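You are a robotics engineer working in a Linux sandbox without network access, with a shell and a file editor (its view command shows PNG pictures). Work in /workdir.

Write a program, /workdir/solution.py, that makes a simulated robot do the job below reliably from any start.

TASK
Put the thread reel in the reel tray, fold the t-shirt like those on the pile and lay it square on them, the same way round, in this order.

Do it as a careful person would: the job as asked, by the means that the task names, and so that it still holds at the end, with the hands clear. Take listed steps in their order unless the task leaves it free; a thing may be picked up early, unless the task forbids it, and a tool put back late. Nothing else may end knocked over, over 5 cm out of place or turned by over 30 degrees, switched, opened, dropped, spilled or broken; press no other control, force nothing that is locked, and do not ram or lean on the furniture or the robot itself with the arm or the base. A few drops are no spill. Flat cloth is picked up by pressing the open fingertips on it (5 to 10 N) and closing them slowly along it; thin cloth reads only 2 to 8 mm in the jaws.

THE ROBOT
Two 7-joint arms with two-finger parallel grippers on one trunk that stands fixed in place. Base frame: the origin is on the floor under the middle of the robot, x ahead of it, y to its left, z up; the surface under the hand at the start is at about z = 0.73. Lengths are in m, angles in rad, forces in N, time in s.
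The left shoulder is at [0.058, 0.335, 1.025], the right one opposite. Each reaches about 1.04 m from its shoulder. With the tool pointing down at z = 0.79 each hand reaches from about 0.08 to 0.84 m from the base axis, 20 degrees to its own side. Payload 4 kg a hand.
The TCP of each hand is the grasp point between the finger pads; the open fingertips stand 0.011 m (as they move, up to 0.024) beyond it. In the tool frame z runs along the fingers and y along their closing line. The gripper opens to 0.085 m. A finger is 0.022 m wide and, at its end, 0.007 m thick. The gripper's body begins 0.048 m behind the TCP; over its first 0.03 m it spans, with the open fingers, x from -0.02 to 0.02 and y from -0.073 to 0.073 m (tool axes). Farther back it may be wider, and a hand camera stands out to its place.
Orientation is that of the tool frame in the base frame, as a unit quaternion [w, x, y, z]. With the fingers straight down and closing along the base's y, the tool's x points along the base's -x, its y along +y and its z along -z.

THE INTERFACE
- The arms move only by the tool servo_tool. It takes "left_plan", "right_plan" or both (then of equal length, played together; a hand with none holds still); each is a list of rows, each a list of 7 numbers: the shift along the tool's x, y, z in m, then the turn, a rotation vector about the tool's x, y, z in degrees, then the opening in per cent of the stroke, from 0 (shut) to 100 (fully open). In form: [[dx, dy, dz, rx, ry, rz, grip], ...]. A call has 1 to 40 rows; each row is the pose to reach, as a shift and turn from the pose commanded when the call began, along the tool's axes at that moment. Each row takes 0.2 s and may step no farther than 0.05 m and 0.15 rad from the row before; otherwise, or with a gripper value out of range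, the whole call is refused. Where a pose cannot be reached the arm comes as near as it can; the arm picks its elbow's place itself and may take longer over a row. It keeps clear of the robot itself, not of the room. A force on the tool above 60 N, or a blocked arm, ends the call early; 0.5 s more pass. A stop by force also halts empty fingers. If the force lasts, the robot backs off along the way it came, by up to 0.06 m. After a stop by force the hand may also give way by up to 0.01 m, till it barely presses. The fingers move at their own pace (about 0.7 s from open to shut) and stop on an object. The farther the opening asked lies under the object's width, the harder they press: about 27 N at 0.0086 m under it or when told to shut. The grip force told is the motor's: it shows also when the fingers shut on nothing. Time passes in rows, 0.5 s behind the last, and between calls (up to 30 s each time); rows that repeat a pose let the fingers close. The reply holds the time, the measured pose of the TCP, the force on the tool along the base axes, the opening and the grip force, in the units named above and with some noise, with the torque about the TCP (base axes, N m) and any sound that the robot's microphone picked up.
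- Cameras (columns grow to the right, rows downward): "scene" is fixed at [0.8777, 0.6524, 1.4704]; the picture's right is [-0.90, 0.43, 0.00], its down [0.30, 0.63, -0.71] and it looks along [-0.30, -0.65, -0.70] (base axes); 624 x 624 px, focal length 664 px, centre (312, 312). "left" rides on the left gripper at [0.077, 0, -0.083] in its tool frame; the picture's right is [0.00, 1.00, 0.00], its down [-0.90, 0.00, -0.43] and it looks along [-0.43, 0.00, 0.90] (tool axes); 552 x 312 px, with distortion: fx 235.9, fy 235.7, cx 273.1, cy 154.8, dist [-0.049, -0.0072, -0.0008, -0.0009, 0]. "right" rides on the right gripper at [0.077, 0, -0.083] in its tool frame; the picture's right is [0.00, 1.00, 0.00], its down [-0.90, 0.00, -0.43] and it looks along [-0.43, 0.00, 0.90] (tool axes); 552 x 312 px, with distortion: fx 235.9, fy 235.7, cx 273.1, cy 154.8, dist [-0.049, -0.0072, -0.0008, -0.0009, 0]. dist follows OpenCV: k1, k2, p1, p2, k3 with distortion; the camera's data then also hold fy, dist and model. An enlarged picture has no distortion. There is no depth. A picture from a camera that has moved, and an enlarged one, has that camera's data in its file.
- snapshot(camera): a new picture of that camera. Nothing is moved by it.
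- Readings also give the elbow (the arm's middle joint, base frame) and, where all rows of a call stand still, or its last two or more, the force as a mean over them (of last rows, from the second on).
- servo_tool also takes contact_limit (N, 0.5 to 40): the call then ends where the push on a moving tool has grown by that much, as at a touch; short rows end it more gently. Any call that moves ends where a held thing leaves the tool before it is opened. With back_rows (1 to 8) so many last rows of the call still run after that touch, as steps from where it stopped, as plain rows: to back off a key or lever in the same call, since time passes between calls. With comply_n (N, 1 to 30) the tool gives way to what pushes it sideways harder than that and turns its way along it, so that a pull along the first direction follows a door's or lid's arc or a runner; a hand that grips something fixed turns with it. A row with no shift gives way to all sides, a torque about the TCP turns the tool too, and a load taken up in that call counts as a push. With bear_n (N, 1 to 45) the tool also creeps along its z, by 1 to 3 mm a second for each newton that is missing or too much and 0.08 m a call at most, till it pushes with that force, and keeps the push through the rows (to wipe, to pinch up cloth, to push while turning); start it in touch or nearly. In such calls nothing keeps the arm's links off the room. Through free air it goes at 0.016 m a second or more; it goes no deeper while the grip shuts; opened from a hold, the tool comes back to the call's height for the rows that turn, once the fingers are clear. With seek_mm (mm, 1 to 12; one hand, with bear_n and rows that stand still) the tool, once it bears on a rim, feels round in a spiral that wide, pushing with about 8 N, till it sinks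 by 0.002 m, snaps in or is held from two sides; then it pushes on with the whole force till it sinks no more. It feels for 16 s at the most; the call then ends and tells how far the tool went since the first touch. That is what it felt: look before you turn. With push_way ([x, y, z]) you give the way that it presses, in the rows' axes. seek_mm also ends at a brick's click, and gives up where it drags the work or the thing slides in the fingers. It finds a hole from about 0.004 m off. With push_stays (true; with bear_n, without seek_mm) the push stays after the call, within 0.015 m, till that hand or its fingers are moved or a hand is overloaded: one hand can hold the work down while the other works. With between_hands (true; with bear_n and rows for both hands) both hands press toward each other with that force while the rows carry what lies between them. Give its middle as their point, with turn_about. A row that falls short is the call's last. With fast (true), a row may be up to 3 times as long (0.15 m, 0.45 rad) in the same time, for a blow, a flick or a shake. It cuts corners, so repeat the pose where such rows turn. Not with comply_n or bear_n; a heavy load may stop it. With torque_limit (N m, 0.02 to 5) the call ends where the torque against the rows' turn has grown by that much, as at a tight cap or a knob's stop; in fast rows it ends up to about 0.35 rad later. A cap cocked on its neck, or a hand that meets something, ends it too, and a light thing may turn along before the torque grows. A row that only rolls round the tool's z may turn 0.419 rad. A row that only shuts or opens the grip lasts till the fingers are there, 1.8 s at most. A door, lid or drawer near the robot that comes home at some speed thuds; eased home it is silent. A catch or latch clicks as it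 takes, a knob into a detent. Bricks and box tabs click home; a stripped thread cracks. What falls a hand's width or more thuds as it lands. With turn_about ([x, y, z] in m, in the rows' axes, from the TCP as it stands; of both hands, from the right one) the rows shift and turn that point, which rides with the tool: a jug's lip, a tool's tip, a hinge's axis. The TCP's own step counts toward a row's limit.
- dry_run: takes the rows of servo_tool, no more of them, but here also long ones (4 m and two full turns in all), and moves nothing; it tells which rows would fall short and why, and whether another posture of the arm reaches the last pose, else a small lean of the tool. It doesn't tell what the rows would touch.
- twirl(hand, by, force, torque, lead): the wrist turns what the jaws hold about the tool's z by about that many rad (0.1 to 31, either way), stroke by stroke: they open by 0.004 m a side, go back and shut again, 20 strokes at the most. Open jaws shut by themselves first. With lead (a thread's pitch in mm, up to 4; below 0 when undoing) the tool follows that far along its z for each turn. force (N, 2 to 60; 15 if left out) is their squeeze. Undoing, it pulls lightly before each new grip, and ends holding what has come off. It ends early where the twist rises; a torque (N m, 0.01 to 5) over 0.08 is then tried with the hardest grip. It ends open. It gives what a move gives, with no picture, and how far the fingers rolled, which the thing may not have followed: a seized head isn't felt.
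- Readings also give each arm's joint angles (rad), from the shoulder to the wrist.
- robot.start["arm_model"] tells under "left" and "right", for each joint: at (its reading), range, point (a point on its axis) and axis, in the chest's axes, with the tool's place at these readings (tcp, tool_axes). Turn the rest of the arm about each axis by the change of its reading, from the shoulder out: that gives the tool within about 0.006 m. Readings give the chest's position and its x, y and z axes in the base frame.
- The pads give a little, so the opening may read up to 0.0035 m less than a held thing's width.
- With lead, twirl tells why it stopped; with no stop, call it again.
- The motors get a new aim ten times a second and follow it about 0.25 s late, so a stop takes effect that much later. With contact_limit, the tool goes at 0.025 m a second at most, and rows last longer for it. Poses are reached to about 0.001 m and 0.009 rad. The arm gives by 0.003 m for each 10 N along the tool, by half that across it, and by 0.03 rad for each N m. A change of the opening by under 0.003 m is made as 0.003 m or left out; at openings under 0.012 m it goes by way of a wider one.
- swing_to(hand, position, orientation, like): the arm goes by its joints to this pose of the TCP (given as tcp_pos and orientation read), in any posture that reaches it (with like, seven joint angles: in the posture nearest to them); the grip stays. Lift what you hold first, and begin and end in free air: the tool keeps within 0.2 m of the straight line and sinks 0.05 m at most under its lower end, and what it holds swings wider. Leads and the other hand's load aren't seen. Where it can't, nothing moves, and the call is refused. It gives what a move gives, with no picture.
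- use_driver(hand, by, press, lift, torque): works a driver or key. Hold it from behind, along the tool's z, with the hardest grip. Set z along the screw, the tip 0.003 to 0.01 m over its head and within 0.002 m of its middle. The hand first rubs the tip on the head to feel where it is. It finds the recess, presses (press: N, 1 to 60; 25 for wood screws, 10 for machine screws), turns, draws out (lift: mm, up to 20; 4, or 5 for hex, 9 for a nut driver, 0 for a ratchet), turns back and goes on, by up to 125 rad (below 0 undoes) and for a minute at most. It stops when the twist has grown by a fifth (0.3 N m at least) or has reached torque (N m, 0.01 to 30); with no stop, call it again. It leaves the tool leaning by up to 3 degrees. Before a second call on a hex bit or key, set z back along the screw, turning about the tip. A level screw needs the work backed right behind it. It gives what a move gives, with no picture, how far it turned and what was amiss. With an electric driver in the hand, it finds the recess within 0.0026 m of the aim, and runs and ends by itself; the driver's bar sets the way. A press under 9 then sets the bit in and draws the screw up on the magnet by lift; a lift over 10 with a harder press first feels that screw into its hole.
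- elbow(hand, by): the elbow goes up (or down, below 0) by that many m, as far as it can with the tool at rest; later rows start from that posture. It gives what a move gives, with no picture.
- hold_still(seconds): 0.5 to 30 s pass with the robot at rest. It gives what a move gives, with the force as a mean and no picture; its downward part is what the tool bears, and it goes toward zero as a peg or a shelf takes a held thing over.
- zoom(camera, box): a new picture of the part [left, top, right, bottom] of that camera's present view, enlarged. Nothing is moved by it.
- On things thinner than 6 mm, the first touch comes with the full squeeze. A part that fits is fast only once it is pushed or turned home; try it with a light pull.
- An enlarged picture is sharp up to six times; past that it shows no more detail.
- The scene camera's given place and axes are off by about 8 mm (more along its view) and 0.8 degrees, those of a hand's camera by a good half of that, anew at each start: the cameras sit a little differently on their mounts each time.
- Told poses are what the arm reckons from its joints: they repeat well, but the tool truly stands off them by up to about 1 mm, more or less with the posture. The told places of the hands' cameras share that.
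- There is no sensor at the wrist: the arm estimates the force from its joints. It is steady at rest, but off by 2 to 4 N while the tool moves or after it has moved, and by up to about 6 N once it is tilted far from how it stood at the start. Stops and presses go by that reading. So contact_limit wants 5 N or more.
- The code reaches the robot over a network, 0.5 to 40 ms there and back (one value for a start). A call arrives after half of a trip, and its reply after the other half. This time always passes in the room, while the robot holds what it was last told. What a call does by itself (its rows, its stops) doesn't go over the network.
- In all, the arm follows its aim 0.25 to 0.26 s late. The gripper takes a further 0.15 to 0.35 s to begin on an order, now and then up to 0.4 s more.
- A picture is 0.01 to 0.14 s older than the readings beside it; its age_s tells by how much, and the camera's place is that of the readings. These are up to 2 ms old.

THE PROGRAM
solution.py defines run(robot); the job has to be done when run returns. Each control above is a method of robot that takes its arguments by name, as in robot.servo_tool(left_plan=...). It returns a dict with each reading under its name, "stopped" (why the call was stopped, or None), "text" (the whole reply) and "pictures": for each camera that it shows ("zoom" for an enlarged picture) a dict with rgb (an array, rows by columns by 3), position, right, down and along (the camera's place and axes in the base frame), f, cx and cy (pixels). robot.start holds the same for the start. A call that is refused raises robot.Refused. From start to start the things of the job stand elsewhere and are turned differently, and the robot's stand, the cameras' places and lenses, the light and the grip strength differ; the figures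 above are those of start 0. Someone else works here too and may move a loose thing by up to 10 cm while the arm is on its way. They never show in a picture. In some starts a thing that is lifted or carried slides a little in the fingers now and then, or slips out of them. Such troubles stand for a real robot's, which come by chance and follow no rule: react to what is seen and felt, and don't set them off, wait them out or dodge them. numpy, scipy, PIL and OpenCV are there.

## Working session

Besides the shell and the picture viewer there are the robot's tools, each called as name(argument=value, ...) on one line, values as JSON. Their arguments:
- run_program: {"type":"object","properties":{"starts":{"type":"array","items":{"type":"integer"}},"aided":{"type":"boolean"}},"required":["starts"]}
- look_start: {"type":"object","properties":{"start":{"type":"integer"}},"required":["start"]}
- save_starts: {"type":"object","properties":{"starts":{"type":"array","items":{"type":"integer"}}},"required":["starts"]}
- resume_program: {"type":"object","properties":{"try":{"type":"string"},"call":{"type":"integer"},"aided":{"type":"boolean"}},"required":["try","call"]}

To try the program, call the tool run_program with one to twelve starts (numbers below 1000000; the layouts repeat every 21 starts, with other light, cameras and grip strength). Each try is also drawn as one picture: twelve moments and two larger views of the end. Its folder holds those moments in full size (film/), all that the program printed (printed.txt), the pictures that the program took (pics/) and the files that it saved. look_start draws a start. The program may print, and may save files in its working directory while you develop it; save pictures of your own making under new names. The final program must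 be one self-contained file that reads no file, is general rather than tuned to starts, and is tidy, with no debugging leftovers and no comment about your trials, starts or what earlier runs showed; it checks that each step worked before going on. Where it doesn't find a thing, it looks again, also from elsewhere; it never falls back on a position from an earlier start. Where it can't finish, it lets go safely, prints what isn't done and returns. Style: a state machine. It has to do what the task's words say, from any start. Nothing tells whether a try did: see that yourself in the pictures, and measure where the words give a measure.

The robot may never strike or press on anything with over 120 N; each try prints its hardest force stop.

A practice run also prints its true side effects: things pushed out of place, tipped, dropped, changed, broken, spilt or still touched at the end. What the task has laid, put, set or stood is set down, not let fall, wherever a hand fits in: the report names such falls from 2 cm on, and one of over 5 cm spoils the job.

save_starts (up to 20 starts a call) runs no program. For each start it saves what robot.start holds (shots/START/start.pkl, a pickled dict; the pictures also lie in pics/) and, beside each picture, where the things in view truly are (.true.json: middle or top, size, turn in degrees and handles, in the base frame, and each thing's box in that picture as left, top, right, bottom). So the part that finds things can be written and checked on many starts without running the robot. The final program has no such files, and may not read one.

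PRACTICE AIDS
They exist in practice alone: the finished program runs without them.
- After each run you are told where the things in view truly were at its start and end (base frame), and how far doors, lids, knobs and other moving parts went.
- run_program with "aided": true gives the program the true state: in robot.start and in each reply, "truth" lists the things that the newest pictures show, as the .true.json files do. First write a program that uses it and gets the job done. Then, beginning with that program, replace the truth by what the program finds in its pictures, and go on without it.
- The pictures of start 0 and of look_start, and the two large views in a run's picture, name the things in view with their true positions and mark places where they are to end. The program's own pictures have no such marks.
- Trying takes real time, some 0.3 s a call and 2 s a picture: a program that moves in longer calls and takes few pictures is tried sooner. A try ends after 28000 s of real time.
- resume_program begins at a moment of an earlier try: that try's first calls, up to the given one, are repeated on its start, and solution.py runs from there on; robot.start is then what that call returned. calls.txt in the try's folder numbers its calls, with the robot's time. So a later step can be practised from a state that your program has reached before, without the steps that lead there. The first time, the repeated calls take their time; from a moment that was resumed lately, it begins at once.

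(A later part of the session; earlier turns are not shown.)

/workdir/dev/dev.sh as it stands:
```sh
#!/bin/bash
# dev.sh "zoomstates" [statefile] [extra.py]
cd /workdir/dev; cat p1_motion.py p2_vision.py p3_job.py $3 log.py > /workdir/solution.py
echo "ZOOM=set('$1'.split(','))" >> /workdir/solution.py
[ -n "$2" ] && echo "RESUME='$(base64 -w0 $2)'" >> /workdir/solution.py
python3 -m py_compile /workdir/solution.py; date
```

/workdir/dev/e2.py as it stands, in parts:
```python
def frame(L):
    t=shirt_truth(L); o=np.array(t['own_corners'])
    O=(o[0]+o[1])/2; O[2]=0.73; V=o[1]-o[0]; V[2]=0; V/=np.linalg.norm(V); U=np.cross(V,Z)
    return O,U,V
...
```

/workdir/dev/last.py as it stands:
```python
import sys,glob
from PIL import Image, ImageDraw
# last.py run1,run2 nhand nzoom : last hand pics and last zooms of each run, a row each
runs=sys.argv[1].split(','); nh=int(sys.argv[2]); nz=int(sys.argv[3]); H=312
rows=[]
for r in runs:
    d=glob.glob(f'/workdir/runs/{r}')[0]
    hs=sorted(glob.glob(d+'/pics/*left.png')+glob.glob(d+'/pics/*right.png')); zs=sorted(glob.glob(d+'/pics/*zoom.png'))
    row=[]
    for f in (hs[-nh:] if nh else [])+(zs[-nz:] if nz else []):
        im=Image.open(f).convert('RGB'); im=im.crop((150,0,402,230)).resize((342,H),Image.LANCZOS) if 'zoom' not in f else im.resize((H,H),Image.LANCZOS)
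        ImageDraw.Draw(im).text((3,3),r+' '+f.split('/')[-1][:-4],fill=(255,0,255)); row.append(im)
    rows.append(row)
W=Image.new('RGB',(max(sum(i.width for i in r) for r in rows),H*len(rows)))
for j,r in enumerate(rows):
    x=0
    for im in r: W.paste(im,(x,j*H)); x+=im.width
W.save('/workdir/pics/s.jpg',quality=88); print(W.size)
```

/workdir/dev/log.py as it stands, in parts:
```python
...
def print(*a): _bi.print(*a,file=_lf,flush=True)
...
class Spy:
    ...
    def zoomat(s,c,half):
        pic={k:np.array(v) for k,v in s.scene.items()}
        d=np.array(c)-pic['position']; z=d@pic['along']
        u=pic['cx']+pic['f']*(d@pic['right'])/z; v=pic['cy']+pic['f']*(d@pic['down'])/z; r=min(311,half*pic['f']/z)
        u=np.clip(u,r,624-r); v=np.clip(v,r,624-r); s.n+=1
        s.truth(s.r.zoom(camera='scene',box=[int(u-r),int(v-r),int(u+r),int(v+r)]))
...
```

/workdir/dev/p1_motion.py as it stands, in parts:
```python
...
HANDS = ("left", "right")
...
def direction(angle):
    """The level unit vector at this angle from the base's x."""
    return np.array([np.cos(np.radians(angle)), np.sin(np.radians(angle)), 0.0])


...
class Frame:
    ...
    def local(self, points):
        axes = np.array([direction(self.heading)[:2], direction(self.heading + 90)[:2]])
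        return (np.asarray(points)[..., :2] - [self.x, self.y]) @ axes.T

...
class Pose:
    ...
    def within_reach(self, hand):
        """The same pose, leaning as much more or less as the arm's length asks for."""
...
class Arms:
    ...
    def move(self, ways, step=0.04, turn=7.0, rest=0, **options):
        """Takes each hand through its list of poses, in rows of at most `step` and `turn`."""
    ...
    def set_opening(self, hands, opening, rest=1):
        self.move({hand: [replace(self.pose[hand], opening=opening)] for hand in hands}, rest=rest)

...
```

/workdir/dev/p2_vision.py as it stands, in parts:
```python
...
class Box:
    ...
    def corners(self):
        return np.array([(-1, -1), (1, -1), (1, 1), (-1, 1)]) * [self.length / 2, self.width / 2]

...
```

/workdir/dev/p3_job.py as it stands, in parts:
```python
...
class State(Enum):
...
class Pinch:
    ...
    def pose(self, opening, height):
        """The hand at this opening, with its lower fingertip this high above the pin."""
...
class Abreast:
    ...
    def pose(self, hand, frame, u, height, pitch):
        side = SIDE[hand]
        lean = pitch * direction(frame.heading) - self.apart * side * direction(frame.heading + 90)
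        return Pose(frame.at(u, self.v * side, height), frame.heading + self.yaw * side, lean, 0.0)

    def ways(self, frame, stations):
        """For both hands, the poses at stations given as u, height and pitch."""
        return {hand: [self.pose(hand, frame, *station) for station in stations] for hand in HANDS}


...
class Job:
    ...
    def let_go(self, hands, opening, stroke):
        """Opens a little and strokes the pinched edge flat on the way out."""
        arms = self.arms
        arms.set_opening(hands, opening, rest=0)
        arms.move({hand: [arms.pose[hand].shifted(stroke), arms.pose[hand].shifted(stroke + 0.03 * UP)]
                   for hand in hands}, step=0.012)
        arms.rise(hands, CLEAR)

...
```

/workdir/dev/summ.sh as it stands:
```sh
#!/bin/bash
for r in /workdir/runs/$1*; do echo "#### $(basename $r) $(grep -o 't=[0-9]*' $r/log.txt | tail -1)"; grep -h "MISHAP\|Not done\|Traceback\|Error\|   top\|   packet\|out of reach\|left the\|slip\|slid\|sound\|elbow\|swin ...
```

```bash
cd /workdir/dev; ./summ.sh 016; python3 last.py 016_start31,016_start40,016_start24,016_start35 1 1; cp ../pics/s.jpg ../pics/s1.jpg;  python3 last.py 016_start23,016_start33,016_start39,016_start25 1 1; python3 -c "
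from PIL import Image
a=Image.open('/workdir/pics/s1.jpg');b=Image.open('/workdir/pics/s.jpg');W=Image.new('RGB',(a.width+b.width,a.height));W.paste(a,(0,0));W.paste(b,(a.width,0));W.save('/workdir/pics/s.jpg',quality=88)"
```

```text
#### 016_start23 t=178
   packet (0.537,0.016,1.8) 0.161x0.159 pile (0.489,-0.325,4.1) 0.160x0.150
   packet (0.550,-0.003,-182.2) 0.164x0.159 pile (0.490,-0.325,4.2) 0.160x0.150
   top [ 0.009 -0.001] -0.0 0.171x0.158 extent [-0.08  -0.083] [0.1   0.081] over 0.017
   states: survey graspR placeR checkR cs fs cs fs cs fold_hem cp turn_packet cp lift_packet lay_packet check_pile 
   JUDGE corners(89,81) [[-69, -75], [93, -69], [92, 67], [-65, 82]] mid [13.  1.] neck [ 76. -16.] top 0.808 pile est [-5.  1.] -0.8
#### 016_start24 t=244
   packet (0.544,0.120,14.8) 0.162x0.159 pile (0.495,-0.234,-13.6) 0.162x0.151
   packet (0.551,-0.001,-182.0) 0.167x0.158 pile (0.495,-0.234,-13.6) 0.162x0.151
   top [0.012 0.007] -6.4 0.176x0.162 extent [-0.08 -0.08] [0.114 0.094] over 0.028
   MISHAP the shirt stands out from the pile
[79] swing_to {'hand': 'left', 'position': [0.42, 0.39, 0.974], 'orientation': [0.0, 1.0, -6.123233995736766e-17, 0.0], 'like': [0.0, 0.3, 0.0, 1.95, 0.0, 0.9, 0.0]} clock: 181.2 left_tcp_pos: [0.4201
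[80] swing_to {'hand': 'right', 'position': [0.42, -0.39, 0.974], 'orientation': [0.0, 1.0, 6.123233995736766e-17, 0.0], 'like': [0.0, 0.3, 0.0, 1.95, 0.0, 0.9, 0.0]} clock: 186.4 left_tcp_pos: [0.419
   top [0.011 0.007] -6.4 0.176x0.162 extent [-0.081 -0.08 ] [0.113 0.094] over 0.027
   MISHAP the shirt stands out from the pile
[85] swing_to {'hand': 'left', 'position': [0.42, 0.39, 0.974], 'orientation': [0.0, 1.0, -6.123233995736766e-17, 0.0], 'like': [0.0, 0.3, 0.0, 1.95, 0.0, 0.9, 0.0]} clock: 190.5 left_tcp_pos: [0.4199
[86] swing_to {'hand': 'right', 'position': [0.42, -0.39, 0.974], 'orientation': [0.0, 1.0, 6.123233995736766e-17, 0.0], 'like': [0.0, 0.3, 0.0, 1.95, 0.0, 0.9, 0.0]} clock: 195.9 left_tcp_pos: [0.42,
   top [0.011 0.007] -6.4 0.176x0.162 extent [-0.081 -0.08 ] [0.113 0.094] over 0.027
   MISHAP the shirt stands out from the pile
[91] swing_to {'hand': 'left', 'position': [0.42, 0.39, 0.974], 'orientation': [0.0, 1.0, -6.123233995736766e-17, 0.0], 'like': [0.0, 0.3, 0.0, 1.95, 0.0, 0.9, 0.0]} clock: 200.0 left_tcp_pos: [0.4199
[92] swing_to {'hand': 'right', 'position': [0.42, -0.39, 0.974], 'orientation': [0.0, 1.0, 6.123233995736766e-17, 0.0], 'like': [0.0, 0.3, 0.0, 1.95, 0.0, 0.9, 0.0]} clock: 205.4 left_tcp_pos: [0.419
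   top [0.011 0.007] -6.5 0.176x0.162 extent [-0.081 -0.08 ] [0.113 0.093] over 0.027
   MISHAP the shirt stands out from the pile
[97] swing_to {'hand': 'left', 'position': [0.42, 0.39, 0.974], 'orientation': [0.0, 1.0, -6.123233995736766e-17, 0.0], 'like': [0.0, 0.3, 0.0, 1.95, 0.0, 0.9, 0.0]} clock: 209.5 left_tcp_pos: [0.4199
[98] swing_to {'hand': 'right', 'position': [0.42, -0.39, 0.974], 'orientation': [0.0, 1.0, 6.123233995736766e-17, 0.0], 'like': [0.0, 0.3, 0.0, 1.95, 0.0, 0.9, 0.0]} clock: 214.9 left_tcp_pos: [0.42,
   top [0.011 0.007] -6.4 0.176x0.162 extent [-0.081 -0.08 ] [0.114 0.093] over 0.028
   MISHAP the shirt stands out from the pile
[103] swing_to {'hand': 'left', 'position': [0.42, 0.39, 0.974], 'orientation': [0.0, 1.0, -6.123233995736766e-17, 0.0], 'like': [0.0, 0.3, 0.0, 1.95, 0.0, 0.9, 0.0]} clock: 219.0 left_tcp_pos: [0.42,
[104] swing_to {'hand': 'right', 'position': [0.42, -0.39, 0.974], 'orientation': [0.0, 1.0, 6.123233995736766e-17, 0.0], 'like': [0.0, 0.3, 0.0, 1.95, 0.0, 0.9, 0.0]} clock: 224.3 left_tcp_pos: [0.42
   top [0.011 0.007] -6.4 0.176x0.162 extent [-0.081 -0.08 ] [0.113 0.094] over 0.027
   MISHAP the shirt stands out from the pile
[109] swing_to {'hand': 'left', 'position': [0.42, 0.39, 0.974], 'orientation': [0.0, 1.0, -6.123233995736766e-17, 0.0], 'like': [0.0, 0.3, 0.0, 1.95, 0.0, 0.9, 0.0]} clock: 228.4 left_tcp_pos: [0.42,
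[110] swing_to {'hand': 'right', 'position': [0.42, -0.39, 0.974], 'orientation': [0.0, 1.0, 6.123233995736766e-17, 0.0], 'like': [0.0, 0.3, 0.0, 1.95, 0.0, 0.9, 0.0]} clock: 233.8 left_tcp_pos: [0.42
   top [0.011 0.007] -6.4 0.176x0.162 extent [-0.081 -0.08 ] [0.114 0.094] over 0.027
   MISHAP the shirt stands out from the pile
[115] swing_to {'hand': 'left', 'position': [0.42, 0.39, 0.974], 'orientation': [0.0, 1.0, -6.123233995736766e-17, 0.0], 'like': [0.0, 0.3, 0.0, 1.95, 0.0, 0.9, 0.0]} clock: 237.9 left_tcp_pos: [0.419
[116] swing_to {'hand': 'right', 'position': [0.42, -0.39, 0.974], 'orientation': [0.0, 1.0, 6.123233995736766e-17, 0.0], 'like': [0.0, 0.3, 0.0, 1.95, 0.0, 0.9, 0.0]} clock: 243.3 left_tcp_pos: [0.41
[118] swing_to {'hand': 'left', 'position': [0.42, 0.39, 0.974], 'orientation': [0.0, 1.0, -6.123233995736766e-17, 0.0], 'like': [0.0, 0.3, 0.0, 1.95, 0.0, 0.9, 0.0]} clock: 244.9 left_tcp_pos: [0.419
[119] swing_to {'hand': 'right', 'position': [0.42, -0.39, 0.974], 'orientation': [0.0, 1.0, 6.123233995736766e-17, 0.0], 'like': [0.0, 0.3, 0.0, 1.95, 0.0, 0.9, 0.0]} clock: 245.7 left_tcp_pos: [0.42
Not done: the shirt is not square on the pile
   states: survey graspR placeR checkR cs fs cs fs cs fold_hem cp turn_packet cp lift_packet lay_packet check_pile check_pile check_pile check_pile check_pile check_pile check_pile 
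   JUDGE corners(89,81) [[-76, -56], [78, -77], [103, 60], [-49, 96]] mid [14.  6.] neck [ 91. -12.] top 0.801 pile est [-5.  0.] -2.6
#### 016_start25 t=167
   packet (0.538,0.093,-1.3) 0.160x0.157 pile (0.486,-0.230,-1.6) 0.162x0.152
   packet (0.553,0.002,-182.8) 0.164x0.155 pile (0.486,-0.230,-1.7) 0.162x0.152
   top [ 0.008 -0.   ] -3.0 0.173x0.159 extent [-0.081 -0.082] [0.101 0.083] over 0.018
   states: survey graspR placeR checkR cs fs cs fs cs fold_hem cp turn_packet cp lift_packet lay_packet check_pile 
   JUDGE corners(89,81) [[-75, -75], [86, -69], [100, 60], [-65, 84]] mid [11.  0.] neck [78. -4.] top 0.803 pile est [-4. -1.] -1.7
#### 016_start31 t=210
[20] t=38 n17  left hand out of reach, approached as far as the arm can: row 11 (row 11: the arm would meet the other arm; short by 0.025 m and 0.0 rad) | l [0.443 0.004 0.844] e204/1 F-0 o46.1 q0.7,0
   MISHAP a hand did not get to its place
[24] swing_to {'hand': 'right', 'position': [0.42, -0.39, 0.974], 'orientation': [0.0, 1.0, 6.123233995736766e-17, 0.0], 'like': [0.0, 0.3, 0.0, 1.95, 0.0, 0.9, 0.0]} clock: 54.9 left_tcp_pos: [0.4422
[25] swing_to {'hand': 'left', 'position': [0.42, 0.39, 0.974], 'orientation': [0.0, 1.0, -6.123233995736766e-17, 0.0], 'like': [0.0, 0.3, 0.0, 1.95, 0.0, 0.9, 0.0]} clock: 60.1 left_tcp_pos: [0.42, 0
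   packet (0.577,-0.049,-2.2) 0.157x0.162 pile (0.472,-0.369,-0.1) 0.162x0.152
   packet (0.552,-0.001,-182.2) 0.161x0.161 pile (0.472,-0.369,-0.1) 0.162x0.152
   top [0.012 0.004] -3.8 0.177x0.162 extent [-0.08  -0.081] [0.11  0.092] over 0.024
   states: survey graspR placeR checkR cs fs cs fs cs fs cs fold_hem cp turn_packet cp lift_packet lay_packet check_pile 
   JUDGE corners(89,81) [[-69, -68], [95, -72], [108, 55], [-54, 82]] mid [20. -1.] neck [83. -7.] top 0.804 pile est [-4. -1.] -0.1
#### 016_start33 t=264
   packet (0.539,-0.001,3.6) 0.164x0.155 pile (0.549,-0.326,-6.7) 0.161x0.151
   packet (0.552,-0.003,-183.2) 0.168x0.153 pile (0.549,-0.326,-6.6) 0.162x0.151
   MISHAP a hand has no good hold on the cloth
[70] swing_to {'hand': 'left', 'position': [0.42, 0.39, 0.974], 'orientation': [0.0, 1.0, -6.123233995736766e-17, 0.0], 'like': [0.0, 0.3, 0.0, 1.95, 0.0, 0.9, 0.0]} clock: 158.1 left_tcp_pos: [0.42, 
[71] swing_to {'hand': 'right', 'position': [0.42, -0.39, 0.974], 'orientation': [0.0, 1.0, 6.123233995736766e-17, 0.0], 'like': [0.0, 0.3, 0.0, 1.95, 0.0, 0.9, 0.0]} clock: 163.6 left_tcp_pos: [0.42,
   packet (0.557,-0.001,-184.0) 0.167x0.150 pile (0.549,-0.326,-6.7) 0.161x0.151
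   top [0.014 0.007] -6.4 0.181x0.160 extent [-0.08 -0.08] [0.125 0.099] over 0.037
   MISHAP the shirt stands out from the pile
[91] swing_to {'hand': 'left', 'position': [0.42, 0.39, 0.974], 'orientation': [0.0, 1.0, -6.123233995736766e-17, 0.0], 'like': [0.0, 0.3, 0.0, 1.95, 0.0, 0.9, 0.0]} clock: 207.4 left_tcp_pos: [0.4202
[92] swing_to {'hand': 'right', 'position': [0.42, -0.39, 0.974], 'orientation': [0.0, 1.0, 6.123233995736766e-17, 0.0], 'like': [0.0, 0.3, 0.0, 1.95, 0.0, 0.9, 0.0]} clock: 211.9 left_tcp_pos: [0.420
   top [0.014 0.008] -6.4 0.181x0.160 extent [-0.08 -0.08] [0.125 0.099] over 0.037
   MISHAP the shirt stands out from the pile
[97] swing_to {'hand': 'left', 'position': [0.42, 0.39, 0.974], 'orientation': [0.0, 1.0, -6.123233995736766e-17, 0.0], 'like': [0.0, 0.3, 0.0, 1.95, 0.0, 0.9, 0.0]} clock: 215.8 left_tcp_pos: [0.4202
[98] swing_to {'hand': 'right', 'position': [0.42, -0.39, 0.974], 'orientation': [0.0, 1.0, 6.123233995736766e-17, 0.0], 'like': [0.0, 0.3, 0.0, 1.95, 0.0, 0.9, 0.0]} clock: 220.4 left_tcp_pos: [0.420
   top [0.013 0.008] -6.4 0.181x0.160 extent [-0.081 -0.081] [0.124 0.099] over 0.037
   MISHAP the shirt stands out from the pile
[103] swing_to {'hand': 'left', 'position': [0.42, 0.39, 0.974], 'orientation': [0.0, 1.0, -6.123233995736766e-17, 0.0], 'like': [0.0, 0.3, 0.0, 1.95, 0.0, 0.9, 0.0]} clock: 224.3 left_tcp_pos: [0.420
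[104] swing_to {'hand': 'right', 'position': [0.42, -0.39, 0.974], 'orientation': [0.0, 1.0, 6.123233995736766e-17, 0.0], 'like': [0.0, 0.3, 0.0, 1.95, 0.0, 0.9, 0.0]} clock: 228.8 left_tcp_pos: [0.42
   top [0.014 0.007] -6.4 0.181x0.160 extent [-0.08  -0.081] [0.125 0.098] over 0.037
   MISHAP the shirt stands out from the pile
[109] swing_to {'hand': 'left', 'position': [0.42, 0.39, 0.974], 'orientation': [0.0, 1.0, -6.123233995736766e-17, 0.0], 'like': [0.0, 0.3, 0.0, 1.95, 0.0, 0.9, 0.0]} clock: 232.7 left_tcp_pos: [0.420
[110] swing_to {'hand': 'right', 'position': [0.42, -0.39, 0.974], 'orientation': [0.0, 1.0, 6.123233995736766e-17, 0.0], 'like': [0.0, 0.3, 0.0, 1.95, 0.0, 0.9, 0.0]} clock: 237.2 left_tcp_pos: [0.42
   top [0.013 0.008] -6.4 0.181x0.160 extent [-0.081 -0.081] [0.125 0.099] over 0.037
   MISHAP the shirt stands out from the pile
[115] swing_to {'hand': 'left', 'position': [0.42, 0.39, 0.974], 'orientation': [0.0, 1.0, -6.123233995736766e-17, 0.0], 'like': [0.0, 0.3, 0.0, 1.95, 0.0, 0.9, 0.0]} clock: 241.2 left_tcp_pos: [0.420
[116] swing_to {'hand': 'right', 'position': [0.42, -0.39, 0.974], 'orientation': [0.0, 1.0, 6.123233995736766e-17, 0.0], 'like': [0.0, 0.3, 0.0, 1.95, 0.0, 0.9, 0.0]} clock: 245.8 left_tcp_pos: [0.42
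   top [0.014 0.007] -6.3 0.181x0.160 extent [-0.081 -0.081] [0.125 0.098] over 0.037
   MISHAP the shirt stands out from the pile
[121] swing_to {'hand': 'left', 'position': [0.42, 0.39, 0.974], 'orientation': [0.0, 1.0, -6.123233995736766e-17, 0.0], 'like': [0.0, 0.3, 0.0, 1.95, 0.0, 0.9, 0.0]} clock: 249.7 left_tcp_pos: [0.420
[122] swing_to {'hand': 'right', 'position': [0.42, -0.39, 0.974], 'orientation': [0.0, 1.0, 6.123233995736766e-17, 0.0], 'like': [0.0, 0.3, 0.0, 1.95, 0.0, 0.9, 0.0]} clock: 254.2 left_tcp_pos: [0.42
   top [0.014 0.008] -6.4 0.181x0.160 extent [-0.08 -0.08] [0.125 0.099] over 0.037
   MISHAP the shirt stands out from the pile
[127] swing_to {'hand': 'left', 'position': [0.42, 0.39, 0.974], 'orientation': [0.0, 1.0, -6.123233995736766e-17, 0.0], 'like': [0.0, 0.3, 0.0, 1.95, 0.0, 0.9, 0.0]} clock: 258.2 left_tcp_pos: [0.420
[128] swing_to {'hand': 'right', 'position': [0.42, -0.39, 0.974], 'orientation': [0.0, 1.0, 6.123233995736766e-17, 0.0], 'like': [0.0, 0.3, 0.0, 1.95, 0.0, 0.9, 0.0]} clock: 262.7 left_tcp_pos: [0.42
[130] swing_to {'hand': 'right', 'position': [0.42, -0.39, 0.974], 'orientation': [0.0, 1.0, 6.123233995736766e-17, 0.0], 'like': [0.0, 0.3, 0.0, 1.95, 0.0, 0.9, 0.0]} clock: 264.4 left_tcp_pos: [0.42
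[131] swing_to {'hand': 'left', 'position': [0.42, 0.39, 0.974], 'orientation': [0.0, 1.0, -6.123233995736766e-17, 0.0], 'like': [0.0, 0.3, 0.0, 1.95, 0.0, 0.9, 0.0]} clock: 265.1 left_tcp_pos: [0.420
Not done: the shirt is not square on the pile
   states: survey graspR placeR checkR cs fs cs fs cs fold_hem cp turn_packet cp lift_packet cp lift_packet lay_packet check_pile check_pile check_pile check_pile check_pile check_pile check_pile 
   JUDGE corners(89,81) [[-74, -52], [69, -82], [113, 49], [-39, 97]] mid [18.  3.] neck [ 97. -17.] top 0.8 pile est [-5. -1.] -1.7
#### 016_start35 t=183
   packet (0.574,-0.029,-3.9) 0.161x0.160 pile (0.554,-0.324,9.2) 0.162x0.151
   packet (0.551,-0.001,-181.4) 0.161x0.159 pile (0.554,-0.324,9.0) 0.162x0.151
   top [ 0.009 -0.002] -0.7 0.174x0.159 extent [-0.081 -0.083] [0.099 0.08 ] over 0.016
   states: survey graspR placeR checkR cs fs cs fs cs fold_hem cp turn_packet cp lift_packet lay_packet check_pile 
   JUDGE corners(89,81) [[-74, -79], [94, -66], [96, 61], [-67, 78]] mid [12. -2.] neck [70. -6.] top 0.803 pile est [-5. -1.] -2.0
#### 016_start39 t=176
   packet (0.541,0.006,7.0) 0.161x0.158 pile (0.540,-0.328,-16.8) 0.162x0.151
   packet (0.553,-0.004,-182.7) 0.166x0.157 pile (0.540,-0.328,-16.7) 0.161x0.151
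   top [0.009 0.008] -7.9 0.171x0.161 extent [-0.08  -0.078] [0.107 0.098] over 0.022
   states: survey graspR placeR checkR cs fs cs fs cs fold_hem cp turn_packet cp lift_packet lay_packet check_pile 
   JUDGE corners(89,81) [[-75, -54], [82, -67], [105, 61], [-52, 99]] mid [15. 10.] neck [ 86. -10.] top 0.801 pile est [-4.  0.] -1.7
#### 016_start40 t=178
   packet (0.538,0.085,13.2) 0.159x0.158 pile (0.438,-0.242,5.2) 0.160x0.151
   packet (0.552,0.002,-184.7) 0.163x0.158 pile (0.438,-0.242,4.9) 0.160x0.151
   top [ 0.01  -0.003] 0.6 0.171x0.160 extent [-0.078 -0.086] [0.099 0.08 ] over 0.018
   states: survey graspR placeR checkR cs fs cs fs cs fold_hem cp turn_packet cp lift_packet lay_packet check_pile 
   JUDGE corners(89,81) [[-66, -78], [98, -66], [98, 63], [-64, 75]] mid [16. -1.] neck [81.  1.] top 0.803 pile est [-1. -0.] -0.1
(654, 1248)
(654, 1248)
```

View /workdir/pics/s.jpg

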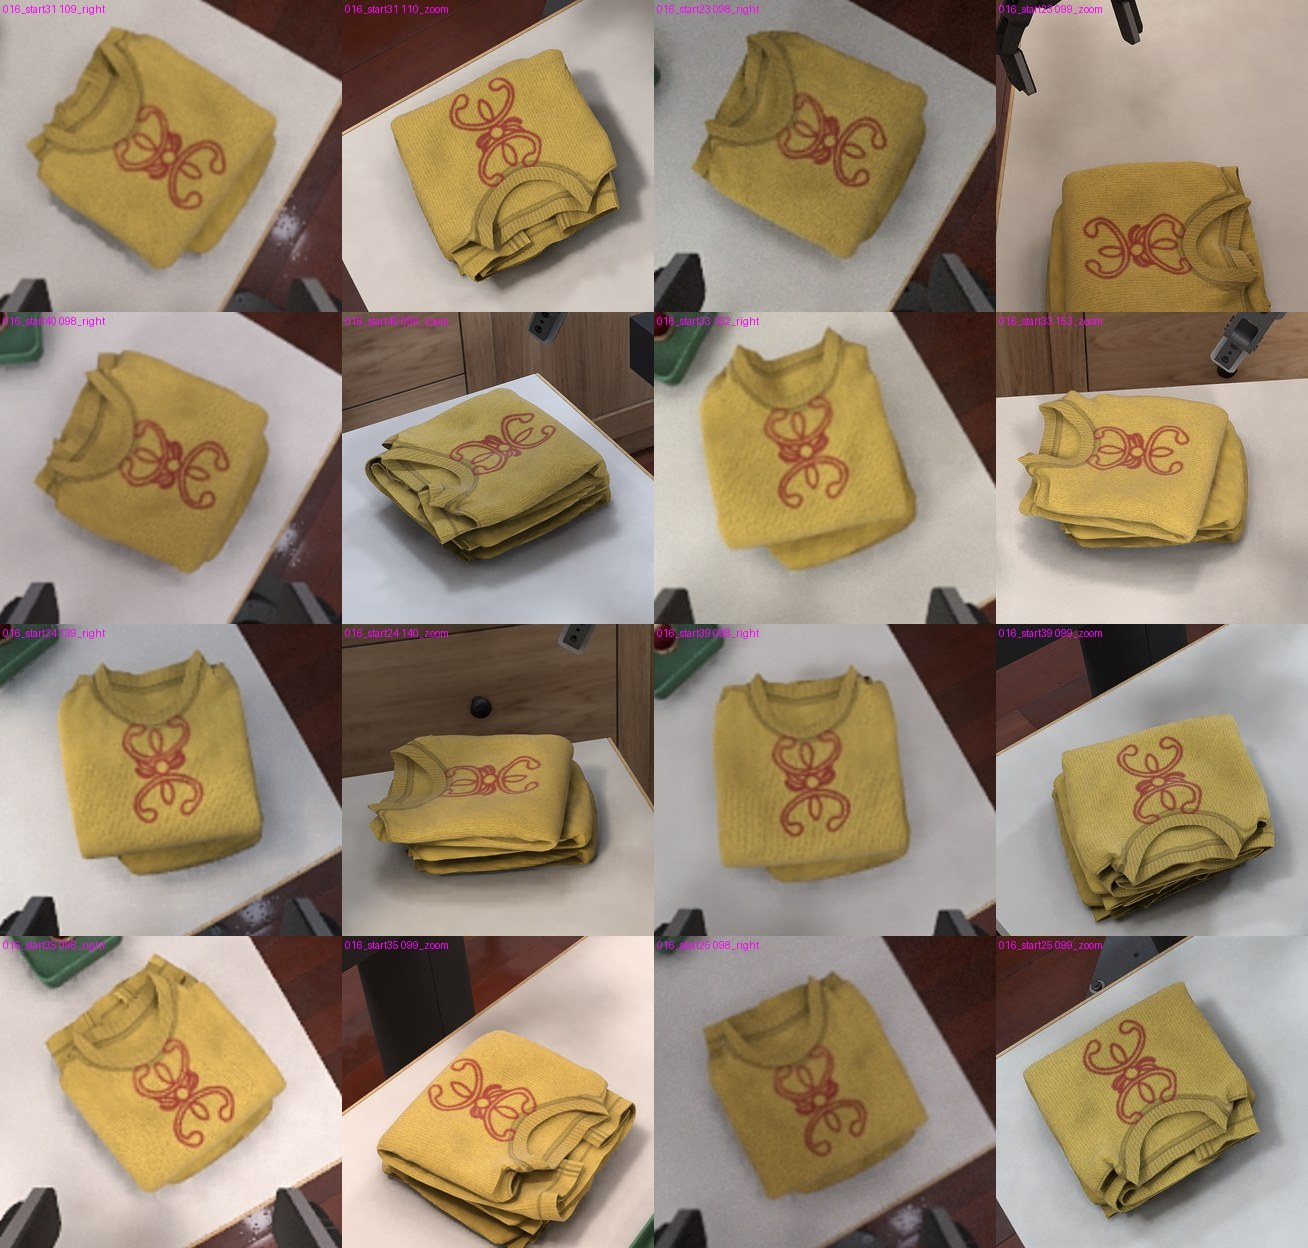

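```bash
cd /workdir/runs && for s in 39 33 24 35; do echo "# $s"; sed -n '/== lift_packet/,/== check_pile/p' 016_start$s/log.txt | grep -v '^      T' | tail -11 | cut -c1-220; done; echo; sed -n '/== check_sides/,/== fold_hem/p' 016_start31/log.txt | grep -v '^      T' | cut -c1-330 | head -24
```

```text
# 39
[64] t=143 n5  | l [0.494 0.07  0.745] e1/0 F-0 o48.5 q0.2,0.7,-0.3,2.0,-0.1,0.1,-0.9 E1.34 | r [ 0.486 -0.072  0.746] e1/0 F0 o47.9 q0.3,0.7,-0.2,2.1,0.2,0.0,-1.4 E1.34
[65] t=145 n7 bear_n  | l [0.496 0.067 0.738] e9/0 F6 o48.8 q0.2,0.8,-0.3,2.0,-0.1,0.1,-0.9 E1.33 | r [ 0.489 -0.07   0.738] e9/0 F7 o48.5 q0.3,0.7,-0.2,2.1,0.2,0.0,-1.4 E1.34
[66] t=152 n10 bear_n  | l [0.507 0.052 0.735] e2/1 F7 o7.6 q0.3,0.8,-0.3,2.0,-0.1,0.1,-0.9 E1.33 | r [ 0.502 -0.055  0.735] e2/1 F7 o7.3 q0.3,0.8,-0.2,2.0,0.2,0.0,-1.4 E1.33
[67] t=156 n15  | l [0.586 0.054 0.936] e4/0 F-0 o7.6 q0.2,0.8,-0.2,1.1,-0.2,1.3,-1.0 E1.33 | r [ 0.581 -0.063  0.936] e4/0 F-0 o6.9 q0.1,0.8,-0.5,1.1,0.0,1.2,-1.2 E1.33
== lay_packet after call 67
[68] t=160 n19  | l [ 0.433 -0.234  0.94 ] e1/0 F1 o7.3 q0.8,1.0,-0.2,0.6,-0.1,1.5,-1.3 E1.26 | r [ 0.397 -0.347  0.94 ] e1/0 F-1 o6.9 q-0.7,0.3,-0.5,1.8,-0.2,1.2,-0.7 E1.42
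[69] t=165 n23  | l [ 0.59  -0.281  0.793] e1/0 F3 o7.3 q0.6,1.3,-0.3,0.6,-0.2,1.0,-1.0 E1.16 | r [ 0.555 -0.394  0.793] e1/0 F1 o6.9 q-0.5,0.9,-0.4,1.3,-0.0,1.2,-0.7 E1.28
[70] t=166 n1  | l [ 0.591 -0.28   0.792] e2/0 F2 o25.1 q0.6,1.3,-0.3,0.6,-0.2,1.0,-1.0 E1.16 | r [ 0.554 -0.394  0.793] e1/0 F-0 o24.8 q-0.5,0.9,-0.4,1.3,-0.0,1.2,-0.7 E1.28
[71] t=169 n7  | l [ 0.629 -0.292  0.821] e2/0 F0 o25.1 q0.6,1.2,-0.4,0.6,-0.2,0.9,-0.9 E1.16 | r [ 0.593 -0.406  0.823] e1/0 F-0 o24.8 q-0.5,1.0,-0.4,1.1,-0.0,1.3,-0.8 E1.27
[72] t=169 n1  | l [ 0.629 -0.292  0.839] e2/0 F2 o25.1 q0.6,1.2,-0.4,0.6,-0.2,0.9,-0.9 E1.17 | r [ 0.593 -0.406  0.841] e2/0 F-0 o24.8 q-0.5,0.9,-0.4,1.1,-0.0,1.4,-0.8 E1.27
== check_pile after call 72
# 33
[77] t=172 n5  | l [0.496 0.071 0.747] e2/0 F-0 o48.5 q0.2,0.7,-0.2,2.0,-0.5,0.1,-0.5 E1.34 | r [ 0.486 -0.063  0.746] e3/0 F-2 o47.7 q0.3,0.7,-0.2,2.1,-0.4,0.0,-0.8 E1.34
[78] t=174 n7 bear_n  | l [0.498 0.068 0.738] e9/0 F6 o48.8 q0.2,0.8,-0.2,2.0,-0.5,0.1,-0.5 E1.33 | r [ 0.489 -0.06   0.738] e10/0 F7 o48.1 q0.3,0.7,-0.2,2.1,-0.4,0.0,-0.8 E1.34
[79] t=181 n10 bear_n  | l [0.509 0.052 0.735] e2/1 F6 o7.0 q0.3,0.8,-0.2,2.0,-0.5,0.1,-0.5 E1.33 | r [ 0.501 -0.047  0.735] e1/1 F7 o5.9 q0.4,0.8,-0.2,2.0,-0.4,0.0,-0.8 E1.33
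[80] t=185 n15  | l [0.59  0.054 0.936] e4/0 F-2 o6.7 q0.3,0.8,0.1,1.1,-0.4,1.4,-0.8 E1.33 | r [ 0.583 -0.059  0.937] e3/0 F-2 o4.8 q0.3,0.7,0.0,1.2,-0.3,1.3,-1.0 E1.35
== lay_packet after call 80
[81] t=189 n20  | l [ 0.425 -0.256  0.94 ] e1/0 F-1 o6.7 q0.9,1.0,0.0,0.7,-0.4,1.5,-1.4 E1.27 | r [ 0.413 -0.367  0.94 ] e0/0 F-2 o4.8 q-0.3,0.4,0.1,1.7,-0.3,1.3,-0.3 E1.42
[82] t=195 n23  | l [ 0.589 -0.275  0.793] e1/0 F1 o6.7 q0.7,1.2,-0.1,0.6,-0.5,1.0,-1.1 E1.17 | r [ 0.576 -0.385  0.792] e1/0 F1 o4.8 q-0.2,1.0,0.1,1.2,-0.3,1.3,-0.4 E1.27
[83] t=196 n1  | l [ 0.589 -0.275  0.792] e0/0 F1 o24.8 q0.7,1.2,-0.1,0.6,-0.5,1.0,-1.1 E1.17 | r [ 0.576 -0.386  0.792] e0/0 F0 o24.8 q-0.2,1.0,0.1,1.2,-0.3,1.3,-0.4 E1.27
[84] t=198 n7  | l [ 0.629 -0.28   0.822] e1/0 F-3 o24.8 q0.6,1.2,-0.1,0.6,-0.5,1.0,-1.0 E1.17 | r [ 0.616 -0.391  0.822] e0/0 F-1 o24.8 q-0.2,1.0,0.1,0.9,-0.3,1.5,-0.5 E1.25
[85] t=198 n1  | l [ 0.629 -0.279  0.841] e1/0 F-0 o24.8 q0.6,1.2,-0.1,0.6,-0.5,1.0,-1.0 E1.18 | r [ 0.615 -0.39   0.839] e1/0 F-1 o24.8 q-0.2,1.0,0.1,0.9,-0.3,1.5,-0.5 E1.25
== check_pile after call 85
# 24
[65] t=146 n5  | l [0.489 0.072 0.745] e1/0 F-1 o48.4 q0.2,0.7,-0.3,2.1,-0.1,0.0,-0.9 E1.34 | r [ 0.485 -0.07   0.748] e2/0 F-1 o48.0 q0.3,0.7,-0.2,2.1,-0.8,0.0,-0.4 E1.35
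[66] t=148 n7 bear_n  | l [0.492 0.07  0.738] e9/0 F9 o48.8 q0.2,0.7,-0.3,2.0,-0.1,0.0,-0.9 E1.33 | r [ 0.488 -0.067  0.738] e10/0 F8 o48.4 q0.3,0.7,-0.2,2.1,-0.8,0.0,-0.4 E1.34
[67] t=156 n10 bear_n  | l [0.504 0.055 0.735] e2/1 F8 o6.7 q0.3,0.8,-0.3,2.0,-0.1,0.0,-0.9 E1.33 | r [ 0.501 -0.053  0.734] e2/1 F8 o7.2 q0.3,0.8,-0.2,2.0,-0.8,0.0,-0.4 E1.33
[68] t=159 n15  | l [0.584 0.057 0.934] e6/1 F1 o6.5 q0.2,0.8,-0.2,1.1,-0.2,1.3,-1.0 E1.33 | r [ 0.579 -0.063  0.934] e6/1 F-3 o6.7 q0.4,0.7,0.3,1.2,-0.5,1.3,-0.8 E1.34
== lay_packet after call 68
[69] t=163 n18  | l [ 0.382 -0.146  0.942] e3/0 F-2 o6.5 q0.6,0.7,-0.3,1.2,-0.2,1.2,-1.3 E1.35 | r [ 0.355 -0.261  0.94 ] e1/1 F-3 o6.7 q0.2,0.2,0.4,2.0,-0.4,1.1,-0.5 E1.44
[70] t=169 n23  | l [ 0.542 -0.185  0.794] e2/0 F0 o6.5 q0.6,1.2,-0.3,0.6,-0.2,1.3,-1.1 E1.17 | r [ 0.515 -0.299  0.792] e2/0 F-1 o6.7 q0.0,0.8,0.3,1.6,-0.6,1.2,-0.4 E1.31
[71] t=170 n1  | l [ 0.542 -0.185  0.794] e2/0 F-0 o25.6 q0.6,1.2,-0.3,0.6,-0.2,1.3,-1.1 E1.17 | r [ 0.515 -0.299  0.792] e2/0 F-1 o24.8 q0.0,0.8,0.3,1.6,-0.6,1.2,-0.4 E1.31
[72] t=172 n7  | l [ 0.581 -0.194  0.823] e2/0 F-0 o25.2 q0.5,1.2,-0.3,0.6,-0.2,1.3,-1.0 E1.19 | r [ 0.553 -0.308  0.821] e2/0 F-2 o24.8 q0.0,0.8,0.3,1.4,-0.6,1.3,-0.4 E1.31
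[73] t=172 n1  | l [ 0.581 -0.194  0.841] e2/0 F-1 o25.2 q0.5,1.2,-0.3,0.6,-0.2,1.3,-1.0 E1.20 | r [ 0.553 -0.308  0.84 ] e2/0 F-3 o24.8 q0.0,0.8,0.3,1.4,-0.6,1.3,-0.4 E1.32
== check_pile after call 73
# 35
[64] t=148 n5  | l [0.49  0.072 0.745] e2/0 F2 o48.0 q0.2,0.7,-0.3,2.1,-0.3,0.0,-0.8 E1.34 | r [ 0.488 -0.071  0.747] e1/0 F0 o48.0 q0.3,0.7,-0.3,2.1,0.4,0.0,-1.6 E1.34
[65] t=150 n7 bear_n  | l [0.493 0.069 0.739] e8/0 F3 o48.0 q0.2,0.7,-0.3,2.0,-0.3,0.0,-0.8 E1.33 | r [ 0.49  -0.069  0.738] e9/0 F7 o48.4 q0.3,0.7,-0.2,2.1,0.4,0.0,-1.6 E1.34
[66] t=157 n10 bear_n  | l [0.505 0.056 0.735] e1/0 F6 o7.1 q0.3,0.8,-0.2,2.0,-0.3,0.1,-0.8 E1.33 | r [ 0.503 -0.055  0.735] e2/1 F7 o7.1 q0.3,0.8,-0.2,2.0,0.4,0.0,-1.6 E1.33
[67] t=160 n15  | l [0.584 0.058 0.937] e3/0 F0 o6.8 q0.3,0.7,-0.1,1.1,-0.3,1.3,-0.9 E1.34 | r [ 0.582 -0.063  0.936] e4/0 F-0 o6.8 q-0.0,0.8,-0.7,1.1,0.2,1.3,-1.3 E1.32
== lay_packet after call 67
[68] t=165 n22  | l [ 0.415 -0.284  0.941] e1/0 F1 o6.8 q0.9,0.9,-0.0,0.7,-0.3,1.3,-1.7 E1.28 | r [ 0.434 -0.404  0.939] e1/0 F-0 o6.8 q-0.8,0.6,-0.8,1.5,0.2,1.4,-0.5 E1.37
[69] t=171 n23  | l [ 0.574 -0.259  0.793] e1/0 F1 o6.8 q0.6,1.2,-0.1,0.6,-0.4,1.1,-1.4 E1.17 | r [ 0.594 -0.377  0.791] e2/0 F1 o6.8 q-0.4,1.1,-0.6,1.0,0.3,1.5,-0.6 E1.21
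[70] t=172 n1  | l [ 0.574 -0.259  0.793] e1/0 F0 o24.8 q0.6,1.2,-0.1,0.6,-0.4,1.1,-1.4 E1.17 | r [ 0.594 -0.377  0.791] e2/0 F0 o24.8 q-0.4,1.1,-0.6,1.0,0.3,1.5,-0.6 E1.21
[71] t=174 n7  | l [ 0.613 -0.253  0.823] e1/0 F0 o24.8 q0.6,1.2,-0.1,0.6,-0.4,1.1,-1.3 E1.18 | r [ 0.633 -0.371  0.819] e3/0 F1 o24.8 q-0.4,1.2,-0.6,0.7,0.3,1.7,-0.6 E1.18
[72] t=175 n1  | l [ 0.614 -0.253  0.84 ] e0/0 F1 o24.8 q0.6,1.2,-0.1,0.6,-0.4,1.1,-1.3 E1.19 | r [ 0.633 -0.372  0.838] e2/0 F-1 o24.8 q-0.3,1.2,-0.6,0.7,0.3,1.7,-0.6 E1.19
== check_pile after call 72

== check_sides after call 17
[18] t=34 n10  | r [ 0.512 -0.037  1.03 ] e1/0 F-2 o85.2 q1.6,0.9,1.8,1.6,2.2,-1.3,-3.0 E1.29
[19] snap right
     share 1.00 [0, 134, 134, 135, 178, 203, 215, 192, 112] [0, 134, 134, 134, 178, 203, 216, 191, 112]
     share 0.63
     share 0.33
   shirt (0.439,-0.036,0.0) folded () next FOLD_SIDE -1 {'right': (0.257, 0.194), 'left': (0.016, 0.1165)}
== fold_side after call 19
[20] t=38 n17  left hand out of reach, approached as far as the arm can: row 11 (row 11: the arm would meet the other arm; short by 0.025 m and 0.0 rad) | l [0.443 0.004 0.844] e204/1 F-0 o46.1 q0.7,0.7,-0.0,1.5,0.0,1.0,-0.7 E1.36 | r [ 0.647 -0.189  0.862] e146/7 F-1 o46.3 q0.8,1.0,1.3,1.3,2.1,-1.4,-2.7 E1.24
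   MISHAP a hand did not get to its place
FOLD_SIDE: a hand did not get to its place
[21] t=40 n2  | l [0.443 0.004 0.844] e0/0 F-0 o66.0 q0.7,0.7,-0.0,1.5,0.0,1.0,-0.7 E1.36 | r [ 0.647 -0.19   0.86 ] e2/0 F-1 o66.5 q0.8,1.0,1.3,1.3,2.1,-1.4,-2.7 E1.24
[22] t=44 n1  | l [0.443 0.005 0.871] e1/0 F-2 o66.0 q0.1,0.9,-1.2,1.5,0.9,1.4,-1.4 E1.28
[23] t=44 n1  | r [ 0.647 -0.19   0.869] e1/0 F-2 o66.5 q0.8,1.0,1.3,1.3,2.1,-1.4,-2.7 E1.24
[24] swing_to {'hand': 'right', 'position': [0.42, -0.39, 0.974], 'orientation': [0.0, 1.0, 6.123233995736766e-17, 0.0], 'like': [0.0, 0.3, 0.0, 1.95, 0.0, 0.9, 0.0]} clock: 54.9 left_tcp_pos: [0.4422, 0.0035, 0.8942] left_orientation: [-0.02, 1.0, -0.004, -0.001] left_contact_force: [-0.5, 0.3, -2.5] left_moment: [ [([0.136, 0.
[25] swing_to {'hand': 'left', 'position': [0.42, 0.39, 0.974], 'orientation': [0.0, 1.0, -6.123233995736766e-17, 0.0], 'like': [0.0, 0.3, 0.0, 1.95, 0.0, 0.9, 0.0]} clock: 60.1 left_tcp_pos: [0.42, 0.3901, 0.9743] left_orientation: [0.0, 1.0, 0.001, -0.003] left_contact_force: [0.6, 0.5, -0.7] left_moment: [-0.03, [([-0.188, 0.
== check_sides after call 25
[26] t=63 n11  | r [ 0.51  -0.035  1.03 ] e1/0 F-2 o83.3 q0.6,0.3,-0.2,1.6,0.4,1.0,-1.0 E1.43
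[27] snap right
     share 1.00 [61, 134, 134, 134, 178, 203, 214, 189, 110] [0, 134, 134, 134, 179, 202, 216, 192, 112]
     share 0.64
     share 0.32
   shirt (0.438,-0.038,-0.1) folded () next FOLD_SIDE -1 {'right': (0.257, 0.194), 'left': (0.016, 0.1165)}
== fold_side after call 27
```

```bash
cd /workdir/dev && sed -n 1,26p ../runs/016_start31/log.txt | grep -v '^      T' | cut -c1-200; ls ../runs/016_start39/*.pkl | tail -3; grep -n . ../runs/016_start39/calls.txt | sed -n 66,68p
cat > x2.py <<'E'

def _probe(j,tag):
    s=j.robot; c=np.mean([j.arms.pose[h].tip for h in HANDS],0); c[2]=(c[2]+0.75)/2
    st=s.state; s.state='check_pile'; print('  probe',tag,[ (h,np.round([j.arms.pose[h].within_reach(h).lean@direction(j.pile.frame.heading+a) for a in(0,90)]),(j.pile.frame.local(j.arms.pose[h].tip)*1000).round()) for h in HANDS]); s.zoomat(c,0.15); s.state=st
def lay_packet(self):
    pile = self.pile.frame
    near, end = -self.pile.length / 2, self.packet.length / 2 - 0.05
    self.arms.move(self.corners.ways(pile, [(near - 0.05, 0.21, -10)]), step=0.02, rest=2)
    _probe(self,'hang')
    way = [(near - 0.05, 0.165), (near, 0.155), (near + 0.05, 0.135),
           (end - 0.033, 0.105), (end - 0.011, 0.08), (end, 0.062)]
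    for part in (way[:2],way[2:4],way[4:]):
        self.arms.move(self.corners.ways(pile, [(u, height, -15) for u, height in part]), step=0.012)
        _probe(self,str(part[-1]))
    self.arms.set_opening(HANDS, 0.025, rest=0)
    _probe(self,'open')
    self.let_go(HANDS, 0.025, 0.04 * direction(pile.heading))
    _probe(self,'out')
    return State.DONE
Job.lay_packet=lay_packet
E
./dev.sh "" ../runs/016_start39/state_067_lay_packet.pkl x2.py
```

```text
== survey after call 0
[1] t=6 n27  | l [0.556 0.21  1.021] e0/0 F-2 o85.2 q0.4,0.2,0.0,1.8,0.2,0.8,-0.4 E1.44 | r [ 0.556 -0.21   1.021] e1/0 F-1 o85.2 q-0.2,0.2,-0.6,1.7,0.4,0.8,-0.6 E1.43
[2] snap left
[3] snap right
     share 1.00 [134, 134, 134, 134, 180, 205, 215, 190, 111] [134, 134, 134, 134, 181, 204, 215, 191, 112]
   shirt (0.437,-0.038,0.0) pile (0.468,-0.370,-0.4) 0.165x0.152 tray [ 0.737 -0.348] reel [0.555 0.253] True
== grasp_reel after call 3
[4] t=8 n6  | l [0.42  0.39  0.949] e1/0 F-0 o85.2 q-0.1,0.2,0.1,1.9,-0.0,1.1,0.2 E1.44
[5] t=12 n16  | r [0.563 0.265 0.806] e1/0 F0 o85.2 q0.7,1.0,-0.4,1.3,1.1,0.3,-0.8 E1.26
[6] snap right
[7] t=14 n5  | r [0.564 0.266 0.746] e1/0 F-0 o70.3 q0.8,1.1,-0.2,1.4,1.1,0.2,-1.0 E1.23
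[8] t=15 n3  | r [0.564 0.266 0.746] e1/0 F-1 o31.7 q0.8,1.1,-0.2,1.4,1.1,0.2,-1.0 E1.23
[9] t=17 n3  | r [0.564 0.265 0.806] e1/0 F-2 o31.7 q0.6,1.0,-0.4,1.3,1.1,0.3,-0.8 E1.26
   reel [0.555 0.254] True tray [ 0.737 -0.348] right 38.0 None
== place_reel after call 9
[10] t=22 n22  | r [ 0.632 -0.346  0.805] e1/0 F-0 o31.7 q0.4,0.7,0.7,2.1,0.9,-0.5,-1.0 E1.34
[11] snap right
[12] t=24 n6  | r [ 0.753 -0.348  0.776] e1/0 F2 o31.7 q0.2,0.9,0.4,1.7,1.2,-0.3,-1.4 E1.29
[13] t=26 n8 contact_limit stopped in row 8 (right hand): the force on the tool changed by as much as was asked; the commanded pose now lies on the row's line, as far along as the tool got stopped in 
[14] t=29 n3  | r [ 0.753 -0.347  0.749] e1/0 F1 o52.1 q0.3,1.0,0.5,1.7,1.0,-0.4,-1.3 E1.27
[15] t=30 n3  | r [ 0.753 -0.347  0.84 ] e1/0 F-2 o52.1 q0.2,0.8,0.4,1.7,1.8,-0.3,-1.9 E1.33
== check_reel after call 15
[16] t=32 n5  | r [ 0.664 -0.348  0.931] e0/0 F-1 o85.2 q0.5,0.6,0.9,1.7,2.3,-0.8,-2.4 E1.37
[17] snap right
   reel [ 0.739 -0.346] True tray [ 0.738 -0.347] right 38.0 None
../runs/016_start39/state_062_lift_packet.pkl
../runs/016_start39/state_067_lay_packet.pkl
../runs/016_start39/state_072_check_pile.pkl
66:66 152.1 s servo_tool
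67:67 155.8 s servo_tool
68:68 160.2 s servo_tool
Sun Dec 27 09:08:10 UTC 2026
```

resume_program(try="016_start39", call=67, aided=true)

```text
start 39: the program crashed; ended at 156 s after 0 calls; force stops 0; side effects: child tee is still touched; picture: runs/017_start39/film.png
truly, at the start (base frame, m): thread reel middle [0.514, 0.198, 0.751], turned -167.0 degrees; reel tray top [0.761, -0.265, 0.734], turned -76.0 degrees; yellow t-shirt middle [0.559, 0.017, 0.732], its own corners (two of the hem, then the upper outer ends) [[0.387, -0.13, 0.732], [0.367, 0.138, 0.735], [0.631, 0.232, 0.733], [0.661, -0.185, 0.733]], the middle of its top edge [0.719, 0.029, 0.732], 100% lying open; folded yellow t-shirt middle [0.544, -0.329, 0.76], turned -105.0 degrees; folded yellow t-shirt middle [0.539, -0.344, 0.74], turned -107.0 degrees; reel tray middle [0.761, -0.265, 0.741], turned -76.0 degrees
truly, at the end (base frame, m): thread reel middle [0.759, -0.266, 0.755], turned 150.0 degrees; reel tray top [0.761, -0.265, 0.734], turned -76.0 degrees; yellow t-shirt middle [0.605, 0.001, 0.882], its own corners (two of the hem, then the upper outer ends) [[0.56, 0.032, 0.936], [0.561, -0.016, 0.932], [0.608, 0.036, 0.908], [0.599, -0.033, 0.896]], the middle of its top edge [0.549, -0.002, 0.937], 15% lying open; folded yellow t-shirt middle [0.544, -0.329, 0.76], turned -105.0 degrees; reel tray middle [0.761, -0.265, 0.741], turned -76.0 degrees; folded yellow t-shirt middle [0.539, -0.344, 0.74], turned -107.0 degrees
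Traceback (most recent call last):
  File "solution.py", line 1126, in run
    j.run(State[name.upper()])
    ~~~~~^^^^^^^^^^^^^^^^^^^^^
  File "solution.py", line 1004, in run
    state = getattr(self, state.name.lower())()
  File "solution.py", line 1091, in g
    try: r=f(j)
           ~^^^
  File "solution.py", line 1023, in lay_packet
    self.arms.move(self.corners.ways(pile, [(near - 0.05, 0.21, -10)]), step=0.02, rest=2)
                   ^^^^^^^^^^^^^^^^^
AttributeError: 'NoneType' object has no attribute 'ways'
```

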